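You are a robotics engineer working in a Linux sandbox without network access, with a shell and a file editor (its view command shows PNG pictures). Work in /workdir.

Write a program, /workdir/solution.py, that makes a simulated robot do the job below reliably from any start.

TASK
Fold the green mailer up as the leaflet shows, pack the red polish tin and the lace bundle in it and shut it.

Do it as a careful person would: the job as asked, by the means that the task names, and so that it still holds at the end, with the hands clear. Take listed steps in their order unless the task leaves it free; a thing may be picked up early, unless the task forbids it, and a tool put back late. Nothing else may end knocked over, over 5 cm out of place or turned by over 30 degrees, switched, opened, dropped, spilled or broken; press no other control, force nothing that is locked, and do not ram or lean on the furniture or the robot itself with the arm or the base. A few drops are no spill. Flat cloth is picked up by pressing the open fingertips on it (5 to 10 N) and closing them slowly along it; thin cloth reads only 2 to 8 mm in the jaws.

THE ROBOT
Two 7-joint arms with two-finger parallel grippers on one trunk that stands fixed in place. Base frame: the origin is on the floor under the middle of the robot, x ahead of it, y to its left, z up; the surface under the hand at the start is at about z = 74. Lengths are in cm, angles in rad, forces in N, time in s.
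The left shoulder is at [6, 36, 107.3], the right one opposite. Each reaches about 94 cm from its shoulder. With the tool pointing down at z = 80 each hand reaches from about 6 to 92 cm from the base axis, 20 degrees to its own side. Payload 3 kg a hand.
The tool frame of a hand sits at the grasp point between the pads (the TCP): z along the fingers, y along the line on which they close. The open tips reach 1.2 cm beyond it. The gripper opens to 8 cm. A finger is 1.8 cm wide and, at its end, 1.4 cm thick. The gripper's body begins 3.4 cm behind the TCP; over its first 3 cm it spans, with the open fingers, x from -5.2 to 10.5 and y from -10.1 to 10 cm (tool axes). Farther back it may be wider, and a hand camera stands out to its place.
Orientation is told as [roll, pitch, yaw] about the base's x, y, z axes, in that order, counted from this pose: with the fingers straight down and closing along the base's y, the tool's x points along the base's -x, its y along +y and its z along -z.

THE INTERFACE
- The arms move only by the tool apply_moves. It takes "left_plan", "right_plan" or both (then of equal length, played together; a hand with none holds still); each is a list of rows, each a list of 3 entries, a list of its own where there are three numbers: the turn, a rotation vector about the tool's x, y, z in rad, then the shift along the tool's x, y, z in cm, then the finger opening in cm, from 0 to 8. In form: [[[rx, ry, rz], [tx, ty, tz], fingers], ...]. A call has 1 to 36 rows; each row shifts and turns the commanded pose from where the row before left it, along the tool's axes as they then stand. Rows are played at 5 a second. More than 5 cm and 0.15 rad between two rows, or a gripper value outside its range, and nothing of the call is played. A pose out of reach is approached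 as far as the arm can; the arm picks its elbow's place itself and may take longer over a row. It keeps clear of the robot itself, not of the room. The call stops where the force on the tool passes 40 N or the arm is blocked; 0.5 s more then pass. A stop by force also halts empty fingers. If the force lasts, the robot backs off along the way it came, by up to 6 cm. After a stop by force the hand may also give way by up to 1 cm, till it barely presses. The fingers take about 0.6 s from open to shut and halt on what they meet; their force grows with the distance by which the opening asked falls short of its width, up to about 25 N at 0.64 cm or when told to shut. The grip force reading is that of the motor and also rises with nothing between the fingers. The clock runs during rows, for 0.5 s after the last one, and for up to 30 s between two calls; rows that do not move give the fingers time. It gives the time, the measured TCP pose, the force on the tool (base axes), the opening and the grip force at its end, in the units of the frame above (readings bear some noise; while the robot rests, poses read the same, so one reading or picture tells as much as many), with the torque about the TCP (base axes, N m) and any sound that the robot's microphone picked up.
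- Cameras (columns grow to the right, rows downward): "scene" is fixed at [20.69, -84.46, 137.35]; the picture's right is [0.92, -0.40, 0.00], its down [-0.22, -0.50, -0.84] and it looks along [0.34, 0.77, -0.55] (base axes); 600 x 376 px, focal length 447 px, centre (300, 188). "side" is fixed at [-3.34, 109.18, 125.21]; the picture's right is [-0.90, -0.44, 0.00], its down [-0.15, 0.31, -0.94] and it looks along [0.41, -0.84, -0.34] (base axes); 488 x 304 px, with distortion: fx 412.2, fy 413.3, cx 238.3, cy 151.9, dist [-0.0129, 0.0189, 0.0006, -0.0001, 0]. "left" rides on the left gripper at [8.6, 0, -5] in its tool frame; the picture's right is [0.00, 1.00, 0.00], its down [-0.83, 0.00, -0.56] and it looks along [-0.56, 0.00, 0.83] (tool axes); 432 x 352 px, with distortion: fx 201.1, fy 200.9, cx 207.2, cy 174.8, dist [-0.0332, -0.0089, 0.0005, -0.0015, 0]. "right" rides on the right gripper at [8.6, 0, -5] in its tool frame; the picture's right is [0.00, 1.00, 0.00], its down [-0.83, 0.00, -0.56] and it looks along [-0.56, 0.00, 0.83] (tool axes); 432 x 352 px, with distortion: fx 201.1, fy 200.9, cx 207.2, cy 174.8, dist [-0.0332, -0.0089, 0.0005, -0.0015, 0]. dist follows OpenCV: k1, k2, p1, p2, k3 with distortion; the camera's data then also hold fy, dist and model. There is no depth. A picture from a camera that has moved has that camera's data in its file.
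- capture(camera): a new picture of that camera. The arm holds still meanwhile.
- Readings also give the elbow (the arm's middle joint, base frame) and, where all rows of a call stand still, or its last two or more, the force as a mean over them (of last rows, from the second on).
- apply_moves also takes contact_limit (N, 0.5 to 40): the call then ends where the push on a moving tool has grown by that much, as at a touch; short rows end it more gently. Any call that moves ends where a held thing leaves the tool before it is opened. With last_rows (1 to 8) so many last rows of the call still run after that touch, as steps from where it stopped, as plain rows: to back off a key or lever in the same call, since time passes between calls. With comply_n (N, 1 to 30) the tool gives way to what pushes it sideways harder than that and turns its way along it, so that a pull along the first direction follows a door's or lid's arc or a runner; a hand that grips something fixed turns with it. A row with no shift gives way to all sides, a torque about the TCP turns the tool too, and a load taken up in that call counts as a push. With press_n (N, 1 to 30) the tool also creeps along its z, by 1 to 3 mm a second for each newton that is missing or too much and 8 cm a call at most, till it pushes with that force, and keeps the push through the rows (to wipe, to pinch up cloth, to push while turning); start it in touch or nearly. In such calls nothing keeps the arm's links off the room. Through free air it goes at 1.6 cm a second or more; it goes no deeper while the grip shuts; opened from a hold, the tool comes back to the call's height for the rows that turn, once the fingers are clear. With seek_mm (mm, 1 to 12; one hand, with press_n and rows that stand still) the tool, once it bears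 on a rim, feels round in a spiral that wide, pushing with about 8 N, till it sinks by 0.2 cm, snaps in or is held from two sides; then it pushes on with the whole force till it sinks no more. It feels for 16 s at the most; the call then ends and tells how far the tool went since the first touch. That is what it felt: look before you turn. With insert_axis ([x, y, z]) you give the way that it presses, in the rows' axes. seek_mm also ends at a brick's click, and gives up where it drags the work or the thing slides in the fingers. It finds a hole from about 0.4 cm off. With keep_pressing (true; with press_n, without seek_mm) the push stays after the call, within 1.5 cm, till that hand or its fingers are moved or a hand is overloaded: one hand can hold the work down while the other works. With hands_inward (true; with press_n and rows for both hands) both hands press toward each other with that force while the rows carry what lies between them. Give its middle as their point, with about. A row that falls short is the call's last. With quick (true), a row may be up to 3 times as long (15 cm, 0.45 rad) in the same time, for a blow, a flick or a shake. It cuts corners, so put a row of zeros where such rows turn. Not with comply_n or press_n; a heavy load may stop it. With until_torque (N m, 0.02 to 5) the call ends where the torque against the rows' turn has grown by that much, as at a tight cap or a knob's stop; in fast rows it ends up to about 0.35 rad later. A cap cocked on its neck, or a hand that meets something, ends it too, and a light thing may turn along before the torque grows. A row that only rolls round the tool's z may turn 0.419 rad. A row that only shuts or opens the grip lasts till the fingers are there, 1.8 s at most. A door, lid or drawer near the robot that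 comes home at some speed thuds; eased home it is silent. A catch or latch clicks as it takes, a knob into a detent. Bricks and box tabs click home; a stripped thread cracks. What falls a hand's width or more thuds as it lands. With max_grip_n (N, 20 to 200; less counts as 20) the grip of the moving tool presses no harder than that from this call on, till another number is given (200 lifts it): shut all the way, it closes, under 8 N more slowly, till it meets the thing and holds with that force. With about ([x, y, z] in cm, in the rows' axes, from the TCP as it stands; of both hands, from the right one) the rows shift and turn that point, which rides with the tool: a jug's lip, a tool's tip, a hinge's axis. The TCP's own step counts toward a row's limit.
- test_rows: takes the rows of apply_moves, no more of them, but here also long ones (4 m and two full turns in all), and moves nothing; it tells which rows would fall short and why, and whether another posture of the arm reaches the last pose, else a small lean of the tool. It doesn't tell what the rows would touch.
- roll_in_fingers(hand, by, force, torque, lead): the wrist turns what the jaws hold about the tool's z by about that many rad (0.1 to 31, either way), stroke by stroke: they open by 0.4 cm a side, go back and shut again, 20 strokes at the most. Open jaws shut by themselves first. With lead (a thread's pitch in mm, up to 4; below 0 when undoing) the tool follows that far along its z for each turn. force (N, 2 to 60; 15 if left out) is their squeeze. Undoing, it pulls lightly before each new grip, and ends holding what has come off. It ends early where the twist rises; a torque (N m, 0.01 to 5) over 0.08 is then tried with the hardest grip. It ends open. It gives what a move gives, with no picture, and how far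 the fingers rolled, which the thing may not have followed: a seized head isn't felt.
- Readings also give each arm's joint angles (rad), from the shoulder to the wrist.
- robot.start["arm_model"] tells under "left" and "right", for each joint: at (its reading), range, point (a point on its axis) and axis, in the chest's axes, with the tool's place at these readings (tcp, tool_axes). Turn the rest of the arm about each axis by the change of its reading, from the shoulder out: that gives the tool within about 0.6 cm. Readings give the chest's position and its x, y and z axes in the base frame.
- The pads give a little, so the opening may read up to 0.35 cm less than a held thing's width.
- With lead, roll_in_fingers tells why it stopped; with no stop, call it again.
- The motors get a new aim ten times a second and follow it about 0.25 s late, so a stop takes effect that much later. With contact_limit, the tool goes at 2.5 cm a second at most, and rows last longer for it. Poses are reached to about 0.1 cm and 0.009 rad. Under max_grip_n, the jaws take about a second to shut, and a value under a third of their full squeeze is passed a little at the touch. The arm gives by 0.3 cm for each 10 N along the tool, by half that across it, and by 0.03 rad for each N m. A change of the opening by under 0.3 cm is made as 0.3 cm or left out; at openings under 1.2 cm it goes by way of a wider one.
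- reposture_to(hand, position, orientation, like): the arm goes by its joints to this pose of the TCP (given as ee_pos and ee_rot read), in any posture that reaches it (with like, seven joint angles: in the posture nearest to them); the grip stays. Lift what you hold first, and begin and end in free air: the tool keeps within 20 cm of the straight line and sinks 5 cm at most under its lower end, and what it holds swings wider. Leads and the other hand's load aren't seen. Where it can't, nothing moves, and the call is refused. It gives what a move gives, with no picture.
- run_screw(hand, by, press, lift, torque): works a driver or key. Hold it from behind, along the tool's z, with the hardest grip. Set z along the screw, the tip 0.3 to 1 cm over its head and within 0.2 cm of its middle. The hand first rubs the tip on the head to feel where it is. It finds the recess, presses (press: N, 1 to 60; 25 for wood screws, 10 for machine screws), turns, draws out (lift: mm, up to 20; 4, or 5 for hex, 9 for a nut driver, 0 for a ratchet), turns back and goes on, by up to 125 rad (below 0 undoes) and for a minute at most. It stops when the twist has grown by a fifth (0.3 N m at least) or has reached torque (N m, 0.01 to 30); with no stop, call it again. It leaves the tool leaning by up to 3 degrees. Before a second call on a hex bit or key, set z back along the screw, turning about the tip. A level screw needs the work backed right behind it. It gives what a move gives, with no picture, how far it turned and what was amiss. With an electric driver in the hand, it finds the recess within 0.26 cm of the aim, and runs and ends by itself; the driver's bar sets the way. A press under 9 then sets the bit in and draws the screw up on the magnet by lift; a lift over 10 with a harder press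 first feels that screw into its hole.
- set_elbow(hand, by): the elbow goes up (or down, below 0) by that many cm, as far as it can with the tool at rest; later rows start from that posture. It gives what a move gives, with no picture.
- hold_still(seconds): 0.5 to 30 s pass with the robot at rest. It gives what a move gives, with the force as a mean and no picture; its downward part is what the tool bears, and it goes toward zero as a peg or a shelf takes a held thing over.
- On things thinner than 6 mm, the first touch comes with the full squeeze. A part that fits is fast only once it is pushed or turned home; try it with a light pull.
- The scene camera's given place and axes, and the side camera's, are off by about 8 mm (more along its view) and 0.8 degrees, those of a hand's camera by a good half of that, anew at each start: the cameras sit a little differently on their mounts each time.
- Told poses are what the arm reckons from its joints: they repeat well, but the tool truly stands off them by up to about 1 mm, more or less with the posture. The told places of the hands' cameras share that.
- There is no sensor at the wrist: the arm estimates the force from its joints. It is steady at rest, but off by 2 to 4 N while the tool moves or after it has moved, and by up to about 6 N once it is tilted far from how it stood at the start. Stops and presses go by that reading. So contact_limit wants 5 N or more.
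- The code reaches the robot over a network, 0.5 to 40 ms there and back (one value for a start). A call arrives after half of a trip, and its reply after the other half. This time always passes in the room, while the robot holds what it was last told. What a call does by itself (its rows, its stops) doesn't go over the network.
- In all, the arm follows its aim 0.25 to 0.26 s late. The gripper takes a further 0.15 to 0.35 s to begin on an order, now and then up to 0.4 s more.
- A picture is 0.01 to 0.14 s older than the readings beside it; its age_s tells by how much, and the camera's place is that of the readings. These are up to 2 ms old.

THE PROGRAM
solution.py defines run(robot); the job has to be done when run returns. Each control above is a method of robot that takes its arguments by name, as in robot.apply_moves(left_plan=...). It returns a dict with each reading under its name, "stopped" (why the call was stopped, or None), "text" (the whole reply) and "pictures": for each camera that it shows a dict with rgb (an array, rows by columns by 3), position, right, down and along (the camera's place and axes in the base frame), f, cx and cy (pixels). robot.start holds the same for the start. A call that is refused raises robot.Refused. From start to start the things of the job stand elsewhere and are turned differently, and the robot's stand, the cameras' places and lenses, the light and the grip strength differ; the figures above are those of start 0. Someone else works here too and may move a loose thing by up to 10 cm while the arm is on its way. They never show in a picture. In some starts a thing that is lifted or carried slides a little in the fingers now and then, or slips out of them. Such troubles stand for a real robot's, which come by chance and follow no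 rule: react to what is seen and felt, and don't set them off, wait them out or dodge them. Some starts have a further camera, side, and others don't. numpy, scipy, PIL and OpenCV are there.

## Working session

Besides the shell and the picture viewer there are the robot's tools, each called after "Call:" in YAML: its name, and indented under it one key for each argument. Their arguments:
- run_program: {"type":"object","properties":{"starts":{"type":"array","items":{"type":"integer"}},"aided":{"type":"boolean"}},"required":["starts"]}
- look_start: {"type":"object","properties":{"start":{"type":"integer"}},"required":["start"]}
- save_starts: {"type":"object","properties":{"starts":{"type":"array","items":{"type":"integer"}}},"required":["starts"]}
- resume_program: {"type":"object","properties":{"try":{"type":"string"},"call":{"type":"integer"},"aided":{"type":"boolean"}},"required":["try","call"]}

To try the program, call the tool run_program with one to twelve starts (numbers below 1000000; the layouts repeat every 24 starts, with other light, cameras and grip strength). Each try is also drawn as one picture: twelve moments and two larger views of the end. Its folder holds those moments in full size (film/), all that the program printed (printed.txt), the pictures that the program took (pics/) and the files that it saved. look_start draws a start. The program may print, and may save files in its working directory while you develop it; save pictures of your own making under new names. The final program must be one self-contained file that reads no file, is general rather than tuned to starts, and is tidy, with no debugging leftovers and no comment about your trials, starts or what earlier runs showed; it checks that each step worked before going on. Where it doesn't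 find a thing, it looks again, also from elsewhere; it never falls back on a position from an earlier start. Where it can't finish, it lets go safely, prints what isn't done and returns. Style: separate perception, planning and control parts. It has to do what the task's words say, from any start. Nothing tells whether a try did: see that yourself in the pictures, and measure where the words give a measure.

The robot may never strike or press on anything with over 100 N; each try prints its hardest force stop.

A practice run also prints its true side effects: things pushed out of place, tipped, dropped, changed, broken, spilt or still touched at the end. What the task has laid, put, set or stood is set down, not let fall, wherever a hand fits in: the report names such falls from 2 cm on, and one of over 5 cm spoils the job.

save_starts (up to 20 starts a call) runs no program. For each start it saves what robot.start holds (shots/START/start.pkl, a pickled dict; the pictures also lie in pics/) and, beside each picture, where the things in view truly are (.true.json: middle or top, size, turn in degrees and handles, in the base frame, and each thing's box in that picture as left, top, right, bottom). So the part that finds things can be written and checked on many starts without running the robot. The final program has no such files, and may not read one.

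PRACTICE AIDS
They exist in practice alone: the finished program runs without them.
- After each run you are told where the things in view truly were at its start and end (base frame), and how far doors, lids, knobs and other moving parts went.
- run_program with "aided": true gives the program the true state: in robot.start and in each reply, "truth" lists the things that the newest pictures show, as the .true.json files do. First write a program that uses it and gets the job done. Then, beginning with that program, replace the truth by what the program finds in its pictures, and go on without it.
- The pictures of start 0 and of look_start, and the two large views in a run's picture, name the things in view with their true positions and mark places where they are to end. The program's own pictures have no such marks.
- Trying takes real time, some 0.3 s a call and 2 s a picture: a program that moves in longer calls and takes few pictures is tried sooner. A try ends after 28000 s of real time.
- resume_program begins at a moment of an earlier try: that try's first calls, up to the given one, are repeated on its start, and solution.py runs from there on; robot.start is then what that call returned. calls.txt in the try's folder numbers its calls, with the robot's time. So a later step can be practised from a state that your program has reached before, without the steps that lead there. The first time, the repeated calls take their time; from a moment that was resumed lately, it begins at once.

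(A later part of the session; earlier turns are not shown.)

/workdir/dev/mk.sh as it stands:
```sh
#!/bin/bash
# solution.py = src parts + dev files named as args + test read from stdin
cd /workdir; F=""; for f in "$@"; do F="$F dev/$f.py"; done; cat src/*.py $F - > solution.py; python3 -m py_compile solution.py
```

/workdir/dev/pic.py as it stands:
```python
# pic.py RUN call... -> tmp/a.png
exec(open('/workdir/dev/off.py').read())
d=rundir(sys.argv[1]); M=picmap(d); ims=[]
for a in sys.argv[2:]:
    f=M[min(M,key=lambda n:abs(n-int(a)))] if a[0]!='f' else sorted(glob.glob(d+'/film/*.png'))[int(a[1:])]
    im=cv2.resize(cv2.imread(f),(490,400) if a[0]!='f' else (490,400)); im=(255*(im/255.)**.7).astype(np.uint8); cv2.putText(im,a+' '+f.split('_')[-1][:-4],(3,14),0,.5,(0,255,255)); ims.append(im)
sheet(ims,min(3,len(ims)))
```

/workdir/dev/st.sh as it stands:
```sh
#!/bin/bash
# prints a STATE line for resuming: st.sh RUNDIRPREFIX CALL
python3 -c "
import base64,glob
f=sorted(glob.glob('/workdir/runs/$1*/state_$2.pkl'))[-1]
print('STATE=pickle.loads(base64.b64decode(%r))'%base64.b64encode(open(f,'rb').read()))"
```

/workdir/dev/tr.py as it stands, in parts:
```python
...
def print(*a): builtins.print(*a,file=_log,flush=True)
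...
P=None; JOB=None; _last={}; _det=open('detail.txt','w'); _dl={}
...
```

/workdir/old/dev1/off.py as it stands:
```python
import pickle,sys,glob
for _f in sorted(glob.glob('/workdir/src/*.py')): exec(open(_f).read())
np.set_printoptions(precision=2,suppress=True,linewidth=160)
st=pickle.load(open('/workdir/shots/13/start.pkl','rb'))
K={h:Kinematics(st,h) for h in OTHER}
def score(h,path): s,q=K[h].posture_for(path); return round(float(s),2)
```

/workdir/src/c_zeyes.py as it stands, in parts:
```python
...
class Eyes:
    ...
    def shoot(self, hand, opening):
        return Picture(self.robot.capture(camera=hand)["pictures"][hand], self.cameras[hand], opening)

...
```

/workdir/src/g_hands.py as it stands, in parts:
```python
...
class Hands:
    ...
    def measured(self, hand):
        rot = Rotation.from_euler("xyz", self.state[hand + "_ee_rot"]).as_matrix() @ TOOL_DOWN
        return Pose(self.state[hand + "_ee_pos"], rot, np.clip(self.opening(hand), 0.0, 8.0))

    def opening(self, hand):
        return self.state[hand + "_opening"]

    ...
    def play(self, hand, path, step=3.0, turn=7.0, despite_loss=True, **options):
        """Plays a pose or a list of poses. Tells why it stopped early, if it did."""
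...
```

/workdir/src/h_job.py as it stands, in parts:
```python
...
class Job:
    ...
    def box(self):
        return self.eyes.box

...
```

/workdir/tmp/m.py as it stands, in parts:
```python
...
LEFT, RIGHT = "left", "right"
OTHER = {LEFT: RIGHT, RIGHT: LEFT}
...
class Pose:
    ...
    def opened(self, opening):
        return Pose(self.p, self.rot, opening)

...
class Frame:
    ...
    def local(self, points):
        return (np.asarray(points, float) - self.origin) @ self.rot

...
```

View /workdir/tmp/a.png

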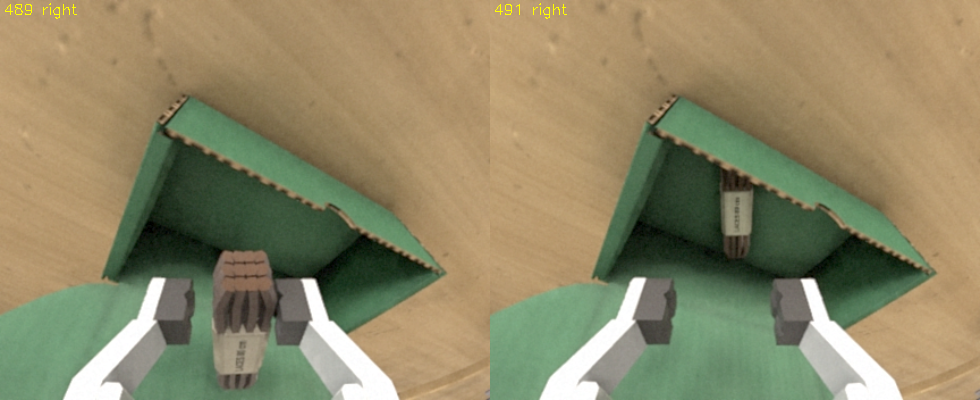

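```bash
cd /workdir && export OMP_NUM_THREADS=1 && (dev/st.sh 093_start102 457; cat <<'E'
def lace(tag):
    t=P.fresh.get('lace bundle'); print(P.n,tag,t and (JOB.box.local(np.array(t['centre'])),t['yaw'],t['tilt'],t['foot_top_z']),JOB.hands.opening(RIGHT),JOB.hands.state['right_finger_force'],JOB.hands.measured(RIGHT).p)
def experiment(j):
    H=j.hands
    for h in OTHER: H.aim[h]=H.measured(h)
    H.aim[RIGHT]=H.aim[RIGHT].opened(0.0)
    lace('start'); j.shoot(RIGHT)
    free=H.aim[RIGHT].opened(3.1)
    H.play(RIGHT,[free]*4,1.0,max_grip_n=200.0); lace('open')
    H.play(RIGHT,[free]*25,1.0); lace('5s'); j.shoot(RIGHT)
    for o in (3.42,3.75,4.1):
        H.play(RIGHT,[free.opened(o)]*4); lace('opened'); j.shoot(RIGHT)
E
) | dev/mk.sh tr; grep -n "def find(" -B32 -A60 src/c_zeyes.py
```

```text
252-
253-    def track(self, pictures, doubtful=()):
254-        """Measures the mailer's place and angles. Doubtful creases may stand at any angle."""
255-        sights, names = [self.mailer_sight(picture) for picture in pictures], list(self.angles)
256-
257-        def misfit(values):
258-            plates = mailer_plates(Frame(*values[:3]), dict(zip(names, values[3:])))
259-            return np.concatenate([sight.misfit(plates) for sight in sights])
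260-
261-        def fitted():
262-            prior = np.array([*self.box.origin[:2], self.box.heading, *self.angles.values()])
263-            spread = np.array([3.0, 3.0, 8.0] + [6.0 if name in {*self.moved, *doubtful} else 1.5 for name in names])
264-            values = settle(misfit, prior, spread, self.COARSE[1:] + self.FINE[:2])
265-            for index in 2 * [3 + names.index(name) for name in doubtful]:
266-                trials = [np.r_[values[:index], deg, values[index + 1:]] for deg in range(-30, 131, 8)]
267-                best = min(trials, key=lambda trial: cost(misfit(trial), 0.3))
268-                if cost(misfit(best), 0.3) < 0.85 * cost(misfit(values), 0.3) - 0.01:
269-                    prior[index] = best[index]
270-                    values = settle(misfit, prior, spread, self.FINE[:3], best)
271-            values = settle(misfit, prior, spread, self.FINE, values)
272-            return np.sum(abs(misfit(values)) > 0.5) / (1 + sum(sum(s.counts[:2]) for s in sights)), values
273-
274-        wrong, values = fitted()
275-        if wrong > 0.12:
276-            self.find_mailer(pictures)
277-            wrong, values = min((wrong, values), fitted(), key=lambda fit: fit[0])
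278-        self.box, self.angles, self.moved = Frame(*values[:3]), dict(zip(names, values[3:])), set()
279-        self.wrong = wrong
280-        require(wrong < 0.3, "the mailer does not look as it should")
281-
282-    # ----------------------------------------------------------------------------- the loose things
283-
284:    def find(self, name, pictures, floor=0.0, remember=True):
285-        """Where a loose thing lies, if some picture shows it; floor is the height of its underside."""
286-        fits = [fit for picture in pictures for fit in self.candidates(name, picture, floor)]
287-        overlap, place = max(fits, key=lambda fit: fit[0], default=(0.0, None))
288-        if overlap < 0.6:
289-            return None
290-        heading = self.things[name].heading if name in self.things else 180.0
291-        place = Frame(*place.origin[:2], heading + (name == LACE) * wrap(2.0 * (place.heading - heading)) / 2.0)
292-        if remember:
293-            self.things[name] = place
294-        return place
295-
296-    def contents(self, picture):
297-        """From a picture into the open box: how many things' worth of its floor is covered, and on which side."""
298-        floor, rim = (picture.covered(self.box.world([(x, y, z) for x in (-5.0, 5.0) for y in (-8.4, 8.4)]))
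299-                      for z in (1.5, RIM))
300-        covered = grown(grown(floor & rim & picture.free & ~picture.green, -1), 1)
301-        self.area = area = 10.0 * 16.8 * covered.sum() / floor.sum()
302-        count = int(area > 10.0) + int(area > 32.0)
303-        return count, int(np.sign(self.box.local(picture.on_table(covered, 1.5))[:, 1].mean())) if count else 0
304-
305-    def candidates(self, name, picture, floor):
306-        """Patches that are bluer than wood and have the thing's colours: how well it covers them, and where."""
307-        level = np.minimum(np.maximum(picture.redness, 0.0) - picture.yellowness - 0.12, picture.redness + 0.36)
308-        patches, shape = (level > 0) & picture.free & self.off_leaflet(picture), SHAPES[name] + (0.0, 0.0, floor)
309-        for blob in blobs(grown(grown(grown(patches, 1), -2), 1), 60):
310-            points, red = picture.on_table(blob, floor + 1.2), np.mean(picture.redness[blob] > 0.15) > 0.18
311-            banded = np.ptp(np.percentile(picture.light[blob], (12, 88))) > 0.5 and picture.redness[blob].mean() > -0.14
312-            if len(points) > 30 and 2.5 < np.ptp(points, axis=0).max() < 16.0 and (name == TIN or banded and not red):
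313-                middle, size = points.mean(axis=0), int(np.sqrt(blob.sum()))
314-                heading = bearing(np.linalg.svd(points - middle, full_matrices=False)[2][0])
315-                sight = Sight(picture, level, blob, (picture.wood | picture.green) & grown(blob, size), size // 12 + 1)
316-                place = self.best_place(lambda place: place.world(shape), [sight], [(*middle[:2], heading)])[1]
317-                model = picture.covered(place.world(shape.reshape(-1, 3)))
318-                bare_tin = name == TIN and not red      # its underside is known by the shape alone
319-                if self.site.inset(place.origin) > 0.0:
320-                    yield (model & blob).sum() / (model | blob).sum() - 0.25 * bare_tin, place
```

Call:
resume_program:
  try: "093_start102"
  call: 487
  aided: true

```text
start 102: the program ran to its end; ended at 818 s after 10 calls; force stops 0; side effects: none; picture: runs/095_start102/film.png
truly, at the start (base frame, cm): green mailer middle [60.2, 6.4, 74.1], turned -107.0 degrees; red polish tin middle [39.2, 31.8, 75.0], turned 134.0 degrees; green mailer inside top [60.6, 6.3, 74.3], turned -107.0 degrees; lace bundle middle [63.4, -25.1, 74.8], turned -164.0 degrees; green mailer right inner wall middle [54.5, -12.6, 74.1], turned to 0.0 degrees (shut 90.0, open 0.0); green mailer right wall top middle [55.5, -9.4, 74.1], turned to 0.0 degrees (shut 90.0, open 0.0); green mailer right back ear middle [65.1, -7.5, 74.1], turned to 0.0 degrees (shut 90.0, open 0.0); green mailer left front ear middle [55.4, 20.4, 74.1], turned to -0.0 degrees (shut 90.0, open 0.0); green mailer right outer wall middle [56.5, -6.0, 74.1], turned to -0.0 degrees (shut 90.0, open 0.0); green mailer right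 lid wing middle [73.8, -9.2, 74.1], turned to 0.0 degrees (shut 90.0, open 0.0); green mailer left inner wall middle [65.9, 25.5, 74.1], turned to 0.0 degrees (shut 90.0, open 0.0); leaflet middle [84.1, -40.2, 87.3], turned -96.0 degrees; green mailer left wall top middle [65.0, 22.2, 74.1], turned to 0.0 degrees (shut 90.0, open 0.0); green mailer left outer wall middle [64.0, 18.9, 74.1], turned to -0.0 degrees (shut 90.0, open 0.0); green mailer right front ear middle [48.5, -2.6, 74.1], turned to -0.0 degrees (shut 90.0, open 0.0); green mailer front wall middle [51.8, 9.0, 74.1], turned to 0.0 degrees (shut 90.0, open 0.0)
truly, at the end (base frame, cm): green mailer middle [52.8, 7.9, 74.1], turned -82.0 degrees; red polish tin middle [43.0, 48.0, 75.0], turned 135.0 degrees; green mailer inside top [53.2, 7.9, 74.3], turned -82.0 degrees; lace bundle middle [53.3, 4.9, 75.1], turned -145.0 degrees; green mailer right front ear middle [51.0, -2.0, 77.2], turned to 89.5 degrees (shut 90.0, open 0.0); green mailer right inner wall middle [54.0, -1.2, 77.4], turned to 89.4 degrees (shut 90.0, open 0.0); green mailer front wall middle [47.2, 7.1, 77.3], turned to 90.0 degrees (shut 90.0, open 0.0); green mailer right outer wall middle [54.1, -1.9, 77.3], turned to 89.6 degrees (shut 90.0, open 0.0); green mailer right wall top middle [54.1, -1.6, 80.5], turned to 89.9 degrees (shut 90.0, open 0.0); green mailer back wall middle [58.4, 8.6, 77.3], turned to 89.5 degrees (shut 90.0, open 0.0); green mailer lid middle [58.5, 8.6, 85.9], turned to 0.0 degrees (shut 90.0, open 0.0); green mailer right lid wing middle [60.0, -2.3, 86.0], turned to 0.2 degrees (shut 90.0, open 0.0); green mailer left inner wall middle [51.5, 16.9, 77.4], turned to 89.9 degrees (shut 90.0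, open 0.0); green mailer left wall top middle [51.5, 17.3, 80.5], turned to 89.4 degrees (shut 90.0, open 0.0); green mailer left outer wall middle [51.4, 17.6, 77.3], turned to 89.6 degrees (shut 90.0, open 0.0); green mailer tuck flap middle [58.5, 8.6, 94.2], turned to 0.9 degrees (shut 90.0, open 0.0)
truly, parts that move: green mailer right inner wall turns from 90 (shut) to 0 (open) degrees: 0 at the start, 0 to 89.4 on the way, 89.4 at the end; green mailer right wall top turns from 90 (shut) to 0 (open) degrees: 0 at the start, 0 to 89.9 on the way, 89.9 at the end; green mailer right back ear turns from 90 (shut) to 0 (open) degrees: 0 at the start, 0 to 0 on the way, 0 at the end; green mailer left front ear turns from 90 (shut) to 0 (open) degrees: -0 at the start, -0 to -0 on the way, -0 at the end; green mailer right outer wall turns from 90 (shut) to 0 (open) degrees: -0 at the start, -0 to 89.6 on the way, 89.6 at the end; green mailer right lid wing turns from 90 (shut) to 0 (open) degrees: 0 at the start, 0 to 0.2 on the way, 0.2 at the end; green mailer left inner wall turns from 90 (shut) to 0 (open) degrees: 0 at the start, 0 to 89.9 on the way, 89.9 at the end; green mailer left wall top turns from 90 (shut) to 0 (open) degrees: 0 at the start, 0 to 89.4 on the way, 89.4 at the end
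```

```bash
cd /workdir; cat runs/095_start102/log.txt
```

```text
457 start (array([ 0.43, -3.16,  2.7 ]), -144.0, 0, [75.8, 77.5]) 2.3 19.5 [51.04  3.02 77.51]
459 open (array([ 0.27, -2.84,  2.7 ]), -145.0, 3, [75.7, 77.6]) 3.12 0.0 [51.03  3.02 77.51]
460 5s (array([ 0.13, -3.13,  1.1 ]), -146.0, 0, [74.3, 76.0]) 3.12 0.1 [51.02  3.02 77.51]
462 opened (array([ 0.13, -3.13,  1.1 ]), -146.0, 0, [74.3, 76.0]) 3.43 0.2 [51.02  3.02 77.51]
464 opened (array([ 0.15, -3.03,  1.1 ]), -146.0, 0, [74.3, 76.0]) 3.71 0.0 [51.03  3.02 77.51]
466 opened (array([ 0.02, -3.21,  1.1 ]), -145.0, 0, [74.3, 76.0]) 4.13 0.1 [51.02  3.02 77.51]
end 467 t818 peak3
```

```bash
cd /workdir && python3 dev/pic.py 095_start102 488 491 497; grep -v capture runs/095_start102/calls.txt | tail -8; ls runs/095_start102/pics | tail
```

```text
485 801.8 s apply_moves
486 802.9 s apply_moves
487 806.3 s apply_moves
489 808.0 s apply_moves
490 813.6 s apply_moves
492 815.0 s apply_moves
494 816.3 s apply_moves
496 817.7 s apply_moves
542_right.json
542_right.png
545_right.json
545_right.png
547_right.json
547_right.png
549_right.json
549_right.png
551_right.json
551_right.png
```

View /workdir/tmp/a.png

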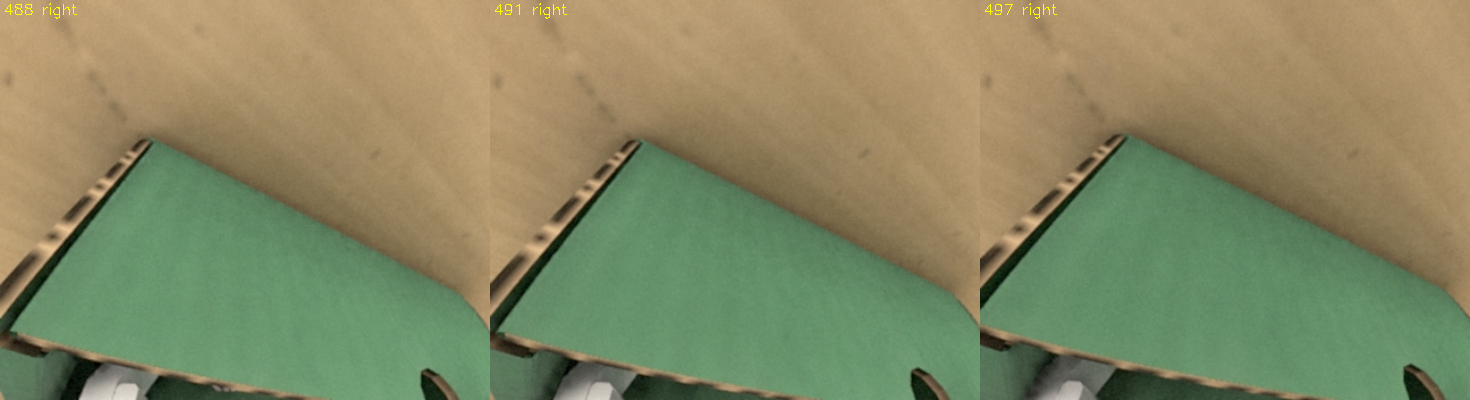

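```bash
cd /workdir && sed -n 1,135p src/c_zeyes.py; sed -n 80,201p src/a_base.py | grep -n "def \|^class "; cat dev/ed.py
```

```text
# ================================================================================= perception

def grown(mask, pixels):
    """A mask dilated by some pixels, or eroded if that is below 0."""
    kernel = np.ones((2 * abs(pixels) + 1,) * 2, np.uint8)
    return (cv2.dilate if pixels > 0 else cv2.erode)(mask.astype(np.uint8), kernel) > 0


def blobs(mask, least):
    """The connected parts of a mask that have at least so many pixels, largest first."""
    _, labels, stats, _ = cv2.connectedComponentsWithStats(mask.astype(np.uint8), connectivity=4)
    sizes = stats[:, cv2.CC_STAT_AREA]
    return [labels == i for i in np.argsort(-sizes) if i and sizes[i] >= least]


class Camera:
    """What is learnt about a hand's camera: how it sits on its mount, and how it renders the table's wood."""

    def __init__(self):
        self.mount, self.wood = np.zeros(6), None


class Picture:
    """A picture without distortion, its colours measured against the wood."""

    def __init__(self, data, camera, opening):
        self.camera, self.told = camera, (np.c_[data["right"], data["down"], data["along"]], data["position"])
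        self.lens = np.array([[data["f"], 0, data["cx"]], [0, data.get("fy", data["f"]), data["cy"]], [0, 0, 1]])
        rgb = cv2.undistort(data["rgb"].astype(np.float32), self.lens, np.array(data.get("dist", np.zeros(5))))
        red, green, blue = np.moveaxis(np.log(cv2.GaussianBlur(rgb, (0, 0), 0.6) + 4.0), 2, 0)
        tones = np.stack([red - green, green - blue, green], axis=-1)
        if camera.wood is None:
            camera.wood = np.median(tones[(abs(red - green - 0.25) < 0.2) & (abs(green - blue - 0.45) < 0.2)], axis=0)
        self.redness, self.yellowness, self.light = np.moveaxis(tones - camera.wood, 2, 0)
        self.free = ~self.fingers(opening) & grown(rgb.sum(axis=2) > 0, -2)
        self.wood = (abs(self.redness) < 0.12) & (abs(self.yellowness) < 0.13) & (self.light > -1.0) & self.free
        self.green = (self.redness < -0.36) & (self.yellowness > -0.24) & self.free

    def fingers(self, opening):
        """The part of the picture that the hand's own fingers and body may hide."""
        axes, position = self.told
        tool = axes @ CAMERA_AXES.T
        finger = np.array([(x, opening / 2.0 + y, z) for x in (-1.1, 1.1) for y, z in (
            (-0.15, 1.3), (1.6, 1.3), (-0.15, -1.4), (3.4, -1.6))] + [(x, y, -3.4) for x in (-1.3, 1.3) for y in (3.5, 9.5)])
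        body = np.array([(x, y, -3.2) for x in (-2.6, 2.6) for y in (-10.0, 10.0)])
        parts = [finger, finger * (1, -1, 1)]
        parts = [np.vstack(parts)] if opening < 1.5 else parts
        return np.any([self.covered(position + (part - CAMERA) @ tool.T) for part in parts + [body]], axis=0)

    def place(self):
        """The camera's axes and position."""
        (axes, position), mount = self.told, self.camera.mount
        return axes @ Rotation.from_rotvec(mount[:3]).as_matrix(), position + axes @ mount[3:]

    def rays(self, pixels):
        rays = np.c_[pixels, np.ones(len(pixels))] @ np.linalg.inv(self.lens).T
        return rays / np.linalg.norm(rays, axis=1)[:, None]

    def on_table(self, mask, height=0.0):
        """The points at a height over the table that the pixels of a mask show."""
        axes, position = self.place()
        rays = self.rays(np.argwhere(mask)[:, ::-1]) @ axes.T
        rays = rays[rays[:, 2] < -0.2]
        return position + rays * (TABLE + height - position[2]) / rays[:, 2:]

    def pixels(self, points):
        axes, position = self.place()
        seen = (points - position) @ axes @ self.lens.T
        return np.clip(seen[..., :2] / np.maximum(seen[..., 2:], 0.1), -9e3, 9e3).astype(np.float32)

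    def covered(self, points):
        """The mask of the convex hull of some points."""
        hull = cv2.convexHull(self.pixels(points).astype(np.int32))
        return cv2.fillConvexPoly(np.zeros(self.light.shape, np.uint8), hull, 1) > 0

    def from_above(self, mask, points):
        """A mask, read at points of the table."""
        return cv2.remap(mask.astype(np.uint8), self.pixels(points), None, cv2.INTER_NEAREST) > 0


class Sight:
    """What a picture shows of a thing: rays to its outline, to pixels on it and to pixels beside it.

    The outline runs where level passes zero between the masks on and beside.
    """

    def __init__(self, picture, level, on, beside, spacing):
        self.picture, outline = picture, []
        between = grown(grown(on, -1), 3) & grown(grown(beside, -1), 4)
        for step in ((0, 1), (1, 0)):
            ahead = np.roll(level, (-step[0], -step[1]), (0, 1))
            crossing = between & (level * ahead < 0)
            share = level[crossing] / (level - ahead)[crossing]
            outline.append((np.argwhere(crossing) + share[:, None] * step)[:, ::-1])
        outline = np.vstack(outline)
        parts = [outline[::len(outline) // 500 + 1]] + [
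            spacing * np.argwhere(grown(mask, -1)[::spacing, ::spacing])[:, ::-1] for mask in (on, beside)]
        self.rays, self.counts = picture.rays(np.vstack(parts)), [len(part) for part in parts]
        self.least = np.repeat([-np.inf, 0.0, -np.inf], self.counts)
        self.most = np.repeat([np.inf, np.inf, 0.0], self.counts)

    def misfit(self, plates):
        """By how many cm each ray misses what it should meet.

        A plate is a pair of convex faces, of which the one toward the camera is seen.
        """
        axes, position = self.picture.place()
        plates = (plates - position) @ axes
        upper = np.sum((plates[:, 0, 0] - plates[:, 1, 0]) * plates[:, 0, 0], axis=1) < 0.0
        corners = np.where(upper[:, None, None], plates[:, 0], plates[:, 1])
        ahead = np.roll(corners, 1, axis=1)
        planes = np.cross(corners, ahead)
        planes *= (np.linalg.norm(corners + ahead, axis=2) / 2.0 / np.linalg.norm(planes, axis=2))[..., None]
        planes *= -np.sign(np.einsum("pci,pi->p", planes, corners.mean(axis=1)))[:, None, None]
        outside = (planes @ self.rays.T).max(axis=1).min(axis=0)
        return np.clip(outside, self.least, self.most)


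def with_corners(polygon, count=8):
    """The same polygon with so many corners, the added ones along its first edge."""
    polygon = np.asarray(polygon, float)
    return np.vstack([np.linspace(polygon[0], polygon[1], count - len(polygon) + 2), polygon[2:]])


def mailer_plates(box, angles):
    return box.world([[with_corners(face) for face in faces] for faces in panel_faces(angles).values()])


def stacked(outline, layers):
    """Plates for a thing that is made of level layers (height, scale in x, scale in y) of one outline."""
    return np.array([[[(x * long, y * wide, z) for x, y in outline]] * 2 for z, long, wide in layers])


SHAPES = {
7:def yaw(deg):
11:def rotvec(matrix):
15:def turned(vector):
20:def down(camera_heading):
25:def lean(heading, deg):
30:def pad(rot, opening, heading):
35:class Pose:
38:    def __init__(self, position, rot, opening):
41:    def shifted(self, shift):
44:    def raised(self, height):
47:    def backed(self, distance):
50:    def opened(self, opening):
53:    def hull(self):
56:    def touches(self, points):
61:    def over(self, height):
65:    def blend(self, other, share):
69:    def steps_to(self, other, step, turn):
74:def dense(start, path, step, turn):
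84:class Frame:
87:    def __init__(self, x, y, heading):
90:    def world(self, points):
93:    def local(self, points):
96:    def shifted(self, x, y, turn=0.0):
99:    def blend(self, other, share):
103:    def distance(self, other, radius=10.0):
108:    def pose(self, point, rot, opening, tool_point=(0.0, 0.0, TIP)):
113:    def carried(self, pose, goal):
117:    def tilted(self, pose, heading, offset, deg):
def sub(path,*pairs):
    path='/workdir/src/'+path+'.py' if '/' not in path else path
    s=open(path).read()
    for a,b in zip(pairs[::2],pairs[1::2]):
        assert s.count(a)>=1,(path,a)
        s=s.replace(a,b)
    open(path,'w').write(s)
def between(path,a,b,new):
    path='/workdir/src/'+path+'.py' if '/' not in path else path
    s=open(path).read(); i=s.index(a); j=s.index(b,i+1) if b else len(s)
    open(path,'w').write(s[:i]+new+s[j:])
```

```bash
cd /workdir && for d in runs/09[0-3]*; do echo -n "$(basename $d) "; grep "bear_down.*shut_lid" $d/detail.txt | tail -1 | cut -d' ' -f3-9| tr '\n' ' '; tail -4 $d/log.txt | grep see | tail -1 | cut -c1-90; done 2>/dev/null | cut -c1-190; grep -n "def felt" -A8 src/e_fold.py; grep -n "def far" -A8 src/e_fold.py;  grep -n "def skin" -A8 src/e_fold.py; grep -n "^SHAPES" -A8 src/c_zeyes.py
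```

```text
090_start24 L*(-3.4,0.0,8.0)F[-6  4 16]/7.90 tf=44 box1.2,0.3,-0    597 see -0.00,-0.41,0.2 w0.08 tf+21 fw-7 |  | (53.7,22.0,-7) 
090_start33 L*(-3.4,-0.0,7.6)F[ 4  2 17]/7.99  box0.1,0.1,0   573 see -0.23,-0.17,-0.2 w0.00  | lid=91 tf=88 bw=91 | (50.0,10.9,-7) 
090_start39 L*(-3.4,0.0,7.6)F[ 0  5 16]/7.97  box0.2,0.0,-0   678 see -0.07,0.06,-0.1 w0.00  | lid=92 tf=88 | (53.1,8.1,-2) 
090_start41 L*(-3.4,0.1,7.6)F[-4  7 20]/7.93  box-0.3,0.3,0    683 see -0.04,-0.26,0.0 w0.02  | lid=92 tf=88 | (49.8,14.1,-13) 
090_start42 L*(-3.4,0.0,7.6)F[-1 -3 16]/8.01  box-0.1,0.3,-0     573 see 0.20,-0.13,0.1 w0.00  | lid=91 tf=88 | (52.9,11.0,7) 
090_start43 090_start44 L*(-3.3,-0.0,7.6)F[-2  0 17]/8.00  box-0.3,0.0,-0    662 see -0.09,-0.09,0.0 w0.00  | lid=91 tf=88 | (53.0,7.9,8) 
090_start46 L*(-3.3,0.0,7.6)F[-1  6 17]/7.95  box-0.8,0.0,-0    589 see -0.17,-0.14,-0.2 w0.00  | lid=91 tf=88 bw=91 | (49.1,2.0,-8) 
090_start47 L*(-3.3,0.0,7.6)F[-4  3 18]/7.92  box-0.7,0.0,-1    574 see -0.05,0.02,-0.0 w0.01  | lid=92 tf=88 rwt=86 | (52.4,17.1,-3) 
090_start49 L*(-3.4,0.0,7.6)F[-3  4 16]/7.97  box-0.2,0.0,0    614 see -0.00,-0.11,-0.1 w0.00  | lid=92 tf=88 bw=91 | (46.8,-3.9,-12) 
090_start59 L*(-3.3,0.0,7.6)F[ 2  4 17]/7.99  box0.2,0.2,-0   590 see -0.14,-0.12,-0.4 w0.00  | lid=91 tf=88 bw=91 | (50.1,7.9,-3) 
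090_start62 L*(-3.4,0.0,7.7)F[ 6  1 17]/8.00  box-0.5,-0.1,0   658 see -0.02,-0.04,-0.2 w0.00  | lid=91 tf=88 | (52.2,16.9,-2) 
091_start24 L*(-2.9,0.0,7.6)F[-1  0 18]/7.98  box-0.5,0.2,-0    568 see -0.03,-0.10,0.0 w0.00  | lid=91 tf=88 | (49.6,22.9,-7) 
091_start43 L*(-2.9,0.0,7.6)F[ 3  4 17]/8.01  box-0.4,-0.1,-0   579 see 0.13,0.03,0.2 w0.00  | lid=91 tf=88 | (52.4,10.6,2) 
091_start74 L*(-2.9,-0.0,7.9)F[-2 -3 17]/7.96 tf=46 box2.0,0.0,-0     620 see -0.15,-0.15,-0.1 w0.06 tf+23 |  | (55.0,15.8,-20) 
091_start75 L*(-2.8,0.0,7.6)F[ 2  0 18]/7.95  box-0.4,0.1,0   623 see -0.04,-0.10,0.1 w0.00  | lid=91 tf=88 | (49.5,17.2,-17) 
091_start76 L*(-2.9,0.0,7.6)F[ 3  5 16]/8.00  box-0.6,-0.0,0   543 see 0.18,-0.03,0.4 w0.00  | lid=91 tf=88 | (55.4,8.1,3) 
091_start77 L*(-2.9,-0.0,7.7)F[-1 -1 17]/8.00  box-0.2,0.1,-0     611 see -0.09,-0.05,0.1 w0.00  | lid=91 tf=88 | (49.7,10.9,-8) 
091_start78 L*(-2.9,-0.0,7.6)F[-4 -2 21]/7.96  box-0.4,-0.0,0     635 see -0.19,0.04,0.5 w0.01  | lid=91 tf=88 | (49.4,11.1,-2) 
091_start79 L*(-2.9,-0.0,7.6)F[-4  2 17]/7.90  box0.1,0.1,0    600 see -0.12,-0.14,0.0 w0.00  | lid=92 tf=88 bw=91 | (50.2,10.5,-3) 
091_start80 L*(-2.8,0.0,7.6)F[ 4  2 16]/8.00  box-0.5,0.0,0   630 see 0.06,-0.08,0.0 w0.00  | lid=91 tf=88 | (52.3,28.8,-2) 
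091_start82 L*(-2.9,0.0,7.6)F[ 2  0 16]/8.01  box-0.2,0.0,-0   580 see 0.06,0.01,0.4 w0.00  | lid=91 tf=88 | (52.7,20.0,3) 
091_start84 L*(-2.8,0.0,7.7)F[-2  4 17]/7.98  box-0.2,-0.2,0    628 see -0.11,0.03,-0.2 w0.01 rlw-6 | lid=91 tf=88 | (52.7,17.1,-3) 
091_start85 L*(-2.9,0.0,7.6)F[-4 -1 17]/7.88  box-0.4,0.0,-0     607 see -0.01,-0.05,0.3 w0.00  | lid=92 tf=88 | (49.7,11.1,-8) 
092_start86 L*(-2.9,0.0,7.6)F[-4  1 17]/7.94  box-0.4,0.1,-0    617 see -0.11,-0.13,0.0 w0.00  | lid=92 tf=88 bw=91 | (52.8,16.8,-3) 
092_start87 092_start88 L*(-2.9,0.0,7.6)F[-1  2 17]/7.96  box-0.3,-0.2,-0    596 see -0.38,0.07,-0.2 w0.02  | lid=91 tf=88 | (52.6,29.0,-3) 
092_start89 L*(-2.9,0.0,7.6)F[ 3  5 18]/8.00  box-0.3,0.3,-0   627 see -0.09,-0.19,-0.5 w0.01  | lid=91 tf=88 | (49.8,13.9,-12) 
092_start90 L*(-2.8,0.0,7.6)F[ 1  6 18]/7.96  box-0.6,0.0,-1   614 see 0.01,-0.10,-0.0 w0.00  | lid=91 tf=88 | (52.4,10.6,7) 
092_start91 L*(-2.9,0.0,7.6)F[-1  2 18]/8.00  box-0.5,0.1,0    581 see 0.26,-0.09,0.0 w0.00  | lid=91 tf=88 bw=91 | (52.4,11.0,3) 
092_start92 L*(-2.9,0.0,7.6)F[-1  2 17]/7.99  box-0.2,0.1,0    654 see 0.09,-0.01,-0.0 w0.00  | lid=91 tf=88 | (52.8,7.7,8) 
092_start93 L*(-2.9,-0.0,7.6)F[-4 -4 17]/7.94  box-0.6,-0.0,0     612 see -0.06,0.09,0.2 w0.05  | lid=92 tf=88 | (52.5,29.1,-2) 
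092_start94 L*(-2.9,0.0,7.7)F[-5  2 18]/7.96  box-0.4,0.3,-0    592 see 0.02,-0.10,-0.2 w0.01  | lid=92 tf=88 | (49.6,2.0,-8) 
092_start95 L*(-2.9,0.0,7.6)F[-1  7 18]/7.94  box-0.4,-0.0,-1    602 see -0.06,-0.09,-0.2 w0.00  | lid=91 tf=88 | (52.5,17.0,-3) 
092_start96 L*(-2.9,-0.0,7.6)F[-2 -1 17]/7.98  box-0.4,0.1,0     566 see -0.07,-0.03,-0.1 w0.03  | lid=91 tf=88 bw=91 rwt=86 | (49.6,23.1,-8) 
092_start97 L*(-2.9,0.1,7.6)F[ 0  5 18]/7.94  box-0.6,0.2,-0   633 see -0.10,-0.15,-0.1 w0.00  | lid=91 tf=88 | (46.3,-4.0,-12) 
093_start100 L*(-2.9,0.0,7.6)F[-1  4 17]/7.95  box-0.1,0.3,-0    540 see -0.17,-0.11,0.3 w0.00  | lid=92 tf=88 bw=91 | (55.6,7.5,3) 
093_start101 L*(-2.9,0.1,7.6)F[-5  4 19]/7.90  box-0.6,0.2,0    618 see 0.22,-0.11,0.3 w0.00  | lid=92 tf=88 | (46.4,5.0,-1) 
093_start102 L*(-2.9,-0.0,8.2)F[-2  2 20]/8.00  box-0.4,-0.1,0    627 see -0.15,0.05,-0.0 w0.01 lid+8 tf-6 | lid=82 tf=96 | (49.8,11.2,-2) 
093_start103 L*(-2.9,0.0,7.6)F[-4  1 19]/7.96  box-0.1,0.0,1    590 see -0.11,-0.09,-0.2 w0.00  | lid=91 tf=88 bw=91 | (49.8,10.9,-2) 
093_start104 L*(-2.9,-0.0,7.5)F[-2 -3 17]/7.97  box-0.3,0.2,0     592 see -0.05,-0.19,0.2 w0.00  | lid=91 tf=88 | (52.4,29.1,-2) 
093_start105 L*(-2.9,0.0,7.6)F[-3  5 18]/7.95  box-0.4,-0.0,0    610 see -0.04,-0.01,-0.0 w0.00  | lid=92 tf=88 | (46.7,4.9,-3) 
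093_start106 L*(-2.9,0.0,7.6)F[ 0  1 20]/7.98  box-0.4,-0.0,0   593 see 0.03,0.02,-0.1 w0.00  | lid=91 tf=88 | (49.5,20.2,-13) 
093_start107 L*(-2.9,0.1,7.7)F[ 2  2 17]/7.99  box-0.1,-0.2,0   689 see -0.00,0.19,0.1 w0.00  | lid=91 tf=88 | (49.9,8.2,-3) 
093_start108 L*(-2.9,-0.0,7.6)F[-3  1 20]/7.94  box-0.4,0.1,0    617 see -0.01,-0.16,-0.1 w0.00  | lid=92 tf=88 | (52.7,16.9,-3) 
093_start109 L*(-2.9,0.0,7.6)F[ 0  1 16]/8.00  box-0.8,0.0,-0   653 see -0.03,-0.05,0.1 w0.01  | lid=91 tf=88 | (46.3,5.2,-3) 
093_start98 L*(-2.9,-0.0,7.6)F[ 0 -1 17]/8.00  box-0.4,0.3,-0    590 see -0.11,-0.14,-0.2 w0.00 fw+5 | lid=91 tf=88 | (52.5,22.8,-7) 
093_start99 L*(-2.9,0.0,7.6)F[ 0 -2 18]/7.99  box-0.3,0.2,-0    588 see -0.11,-0.04,-0.2 w0.00  | lid=91 tf=88 | (46.9,-4.0,-13) 
40:    def felt(self, pose, opening):
41-        """The point at which the outer pad of a hand pose ends."""
42-        offset = self.box.local(pose.p + pose.rot @ (0.0, self.outer * opening / 2.0, TIP)) - self.origin
43-        return offset @ self.out, offset @ self.up
44-
45-
46-def arc(radius, deg):
47-    """A point of a panel that is folded up about a crease on the table."""
48-    return polar((0.0, AXIS), radius, deg)
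21:    def far(self, point, roll, opening=8.0, reach=TIP, pitch=0.0):
22-        """The outer pad, at reach along the finger, on the point."""
23-        rot = spin(self.axis, roll) @ self.rot @ spin((0, 1, 0), -pitch)
24-        return self.box.pose(self.origin + point[0] * self.out + point[1] * self.up, rot, opening,
25-                             (0.0, self.outer * opening / 2.0, reach))
26-
27-    def near(self, point, roll, opening, pitch=0.0):
28-        """The end of the inner pad on the point."""
29-        return self.far(polar(point, opening, -roll), roll, opening, TIP, pitch)
51:def skin(radius, deg, crease=(0.0, 0.0), gap=0.0):
52-    """A point on the outer face of a panel that is folded inward from upright."""
53-    return polar(polar(crease, radius, 90.0 + deg), AXIS + gap, deg)
54-
55-
56-def resting_on(box, point, camera, opening, leaning):
57-    """The open finger tips on a flat panel, the tool leaning toward a heading."""
58-    rot = lean(leaning, 15.0) @ down(camera)
59-    return box.pose((*point, CARD + 0.88 * sin(15.0)), rot, opening)
135:SHAPES = {
136-    TIN: stacked([polar((0, 0), 2.72, deg) for deg in range(0, 360, 20)], [(z, 1, 1) for z in (0.9, 1.4, 1.95)]),
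137-    LACE: stacked([(5.1, 0.75), (3.0, 1.2), (-3.0, 1.2), (-5.1, 0.75), (-5.1, -0.75), (-3.0, -1.2), (3.0, -1.2),
138-                   (5.1, -0.75)], [(0.2, 0.96, 0.8), (0.6, 1, 1), (1.1, 1, 1), (1.6, 0.9, 0.75)])}
139-
140-
141-def cost(misfit, scale):
142-    return float(np.mean(np.log1p((misfit / scale) ** 2)))
143-
```

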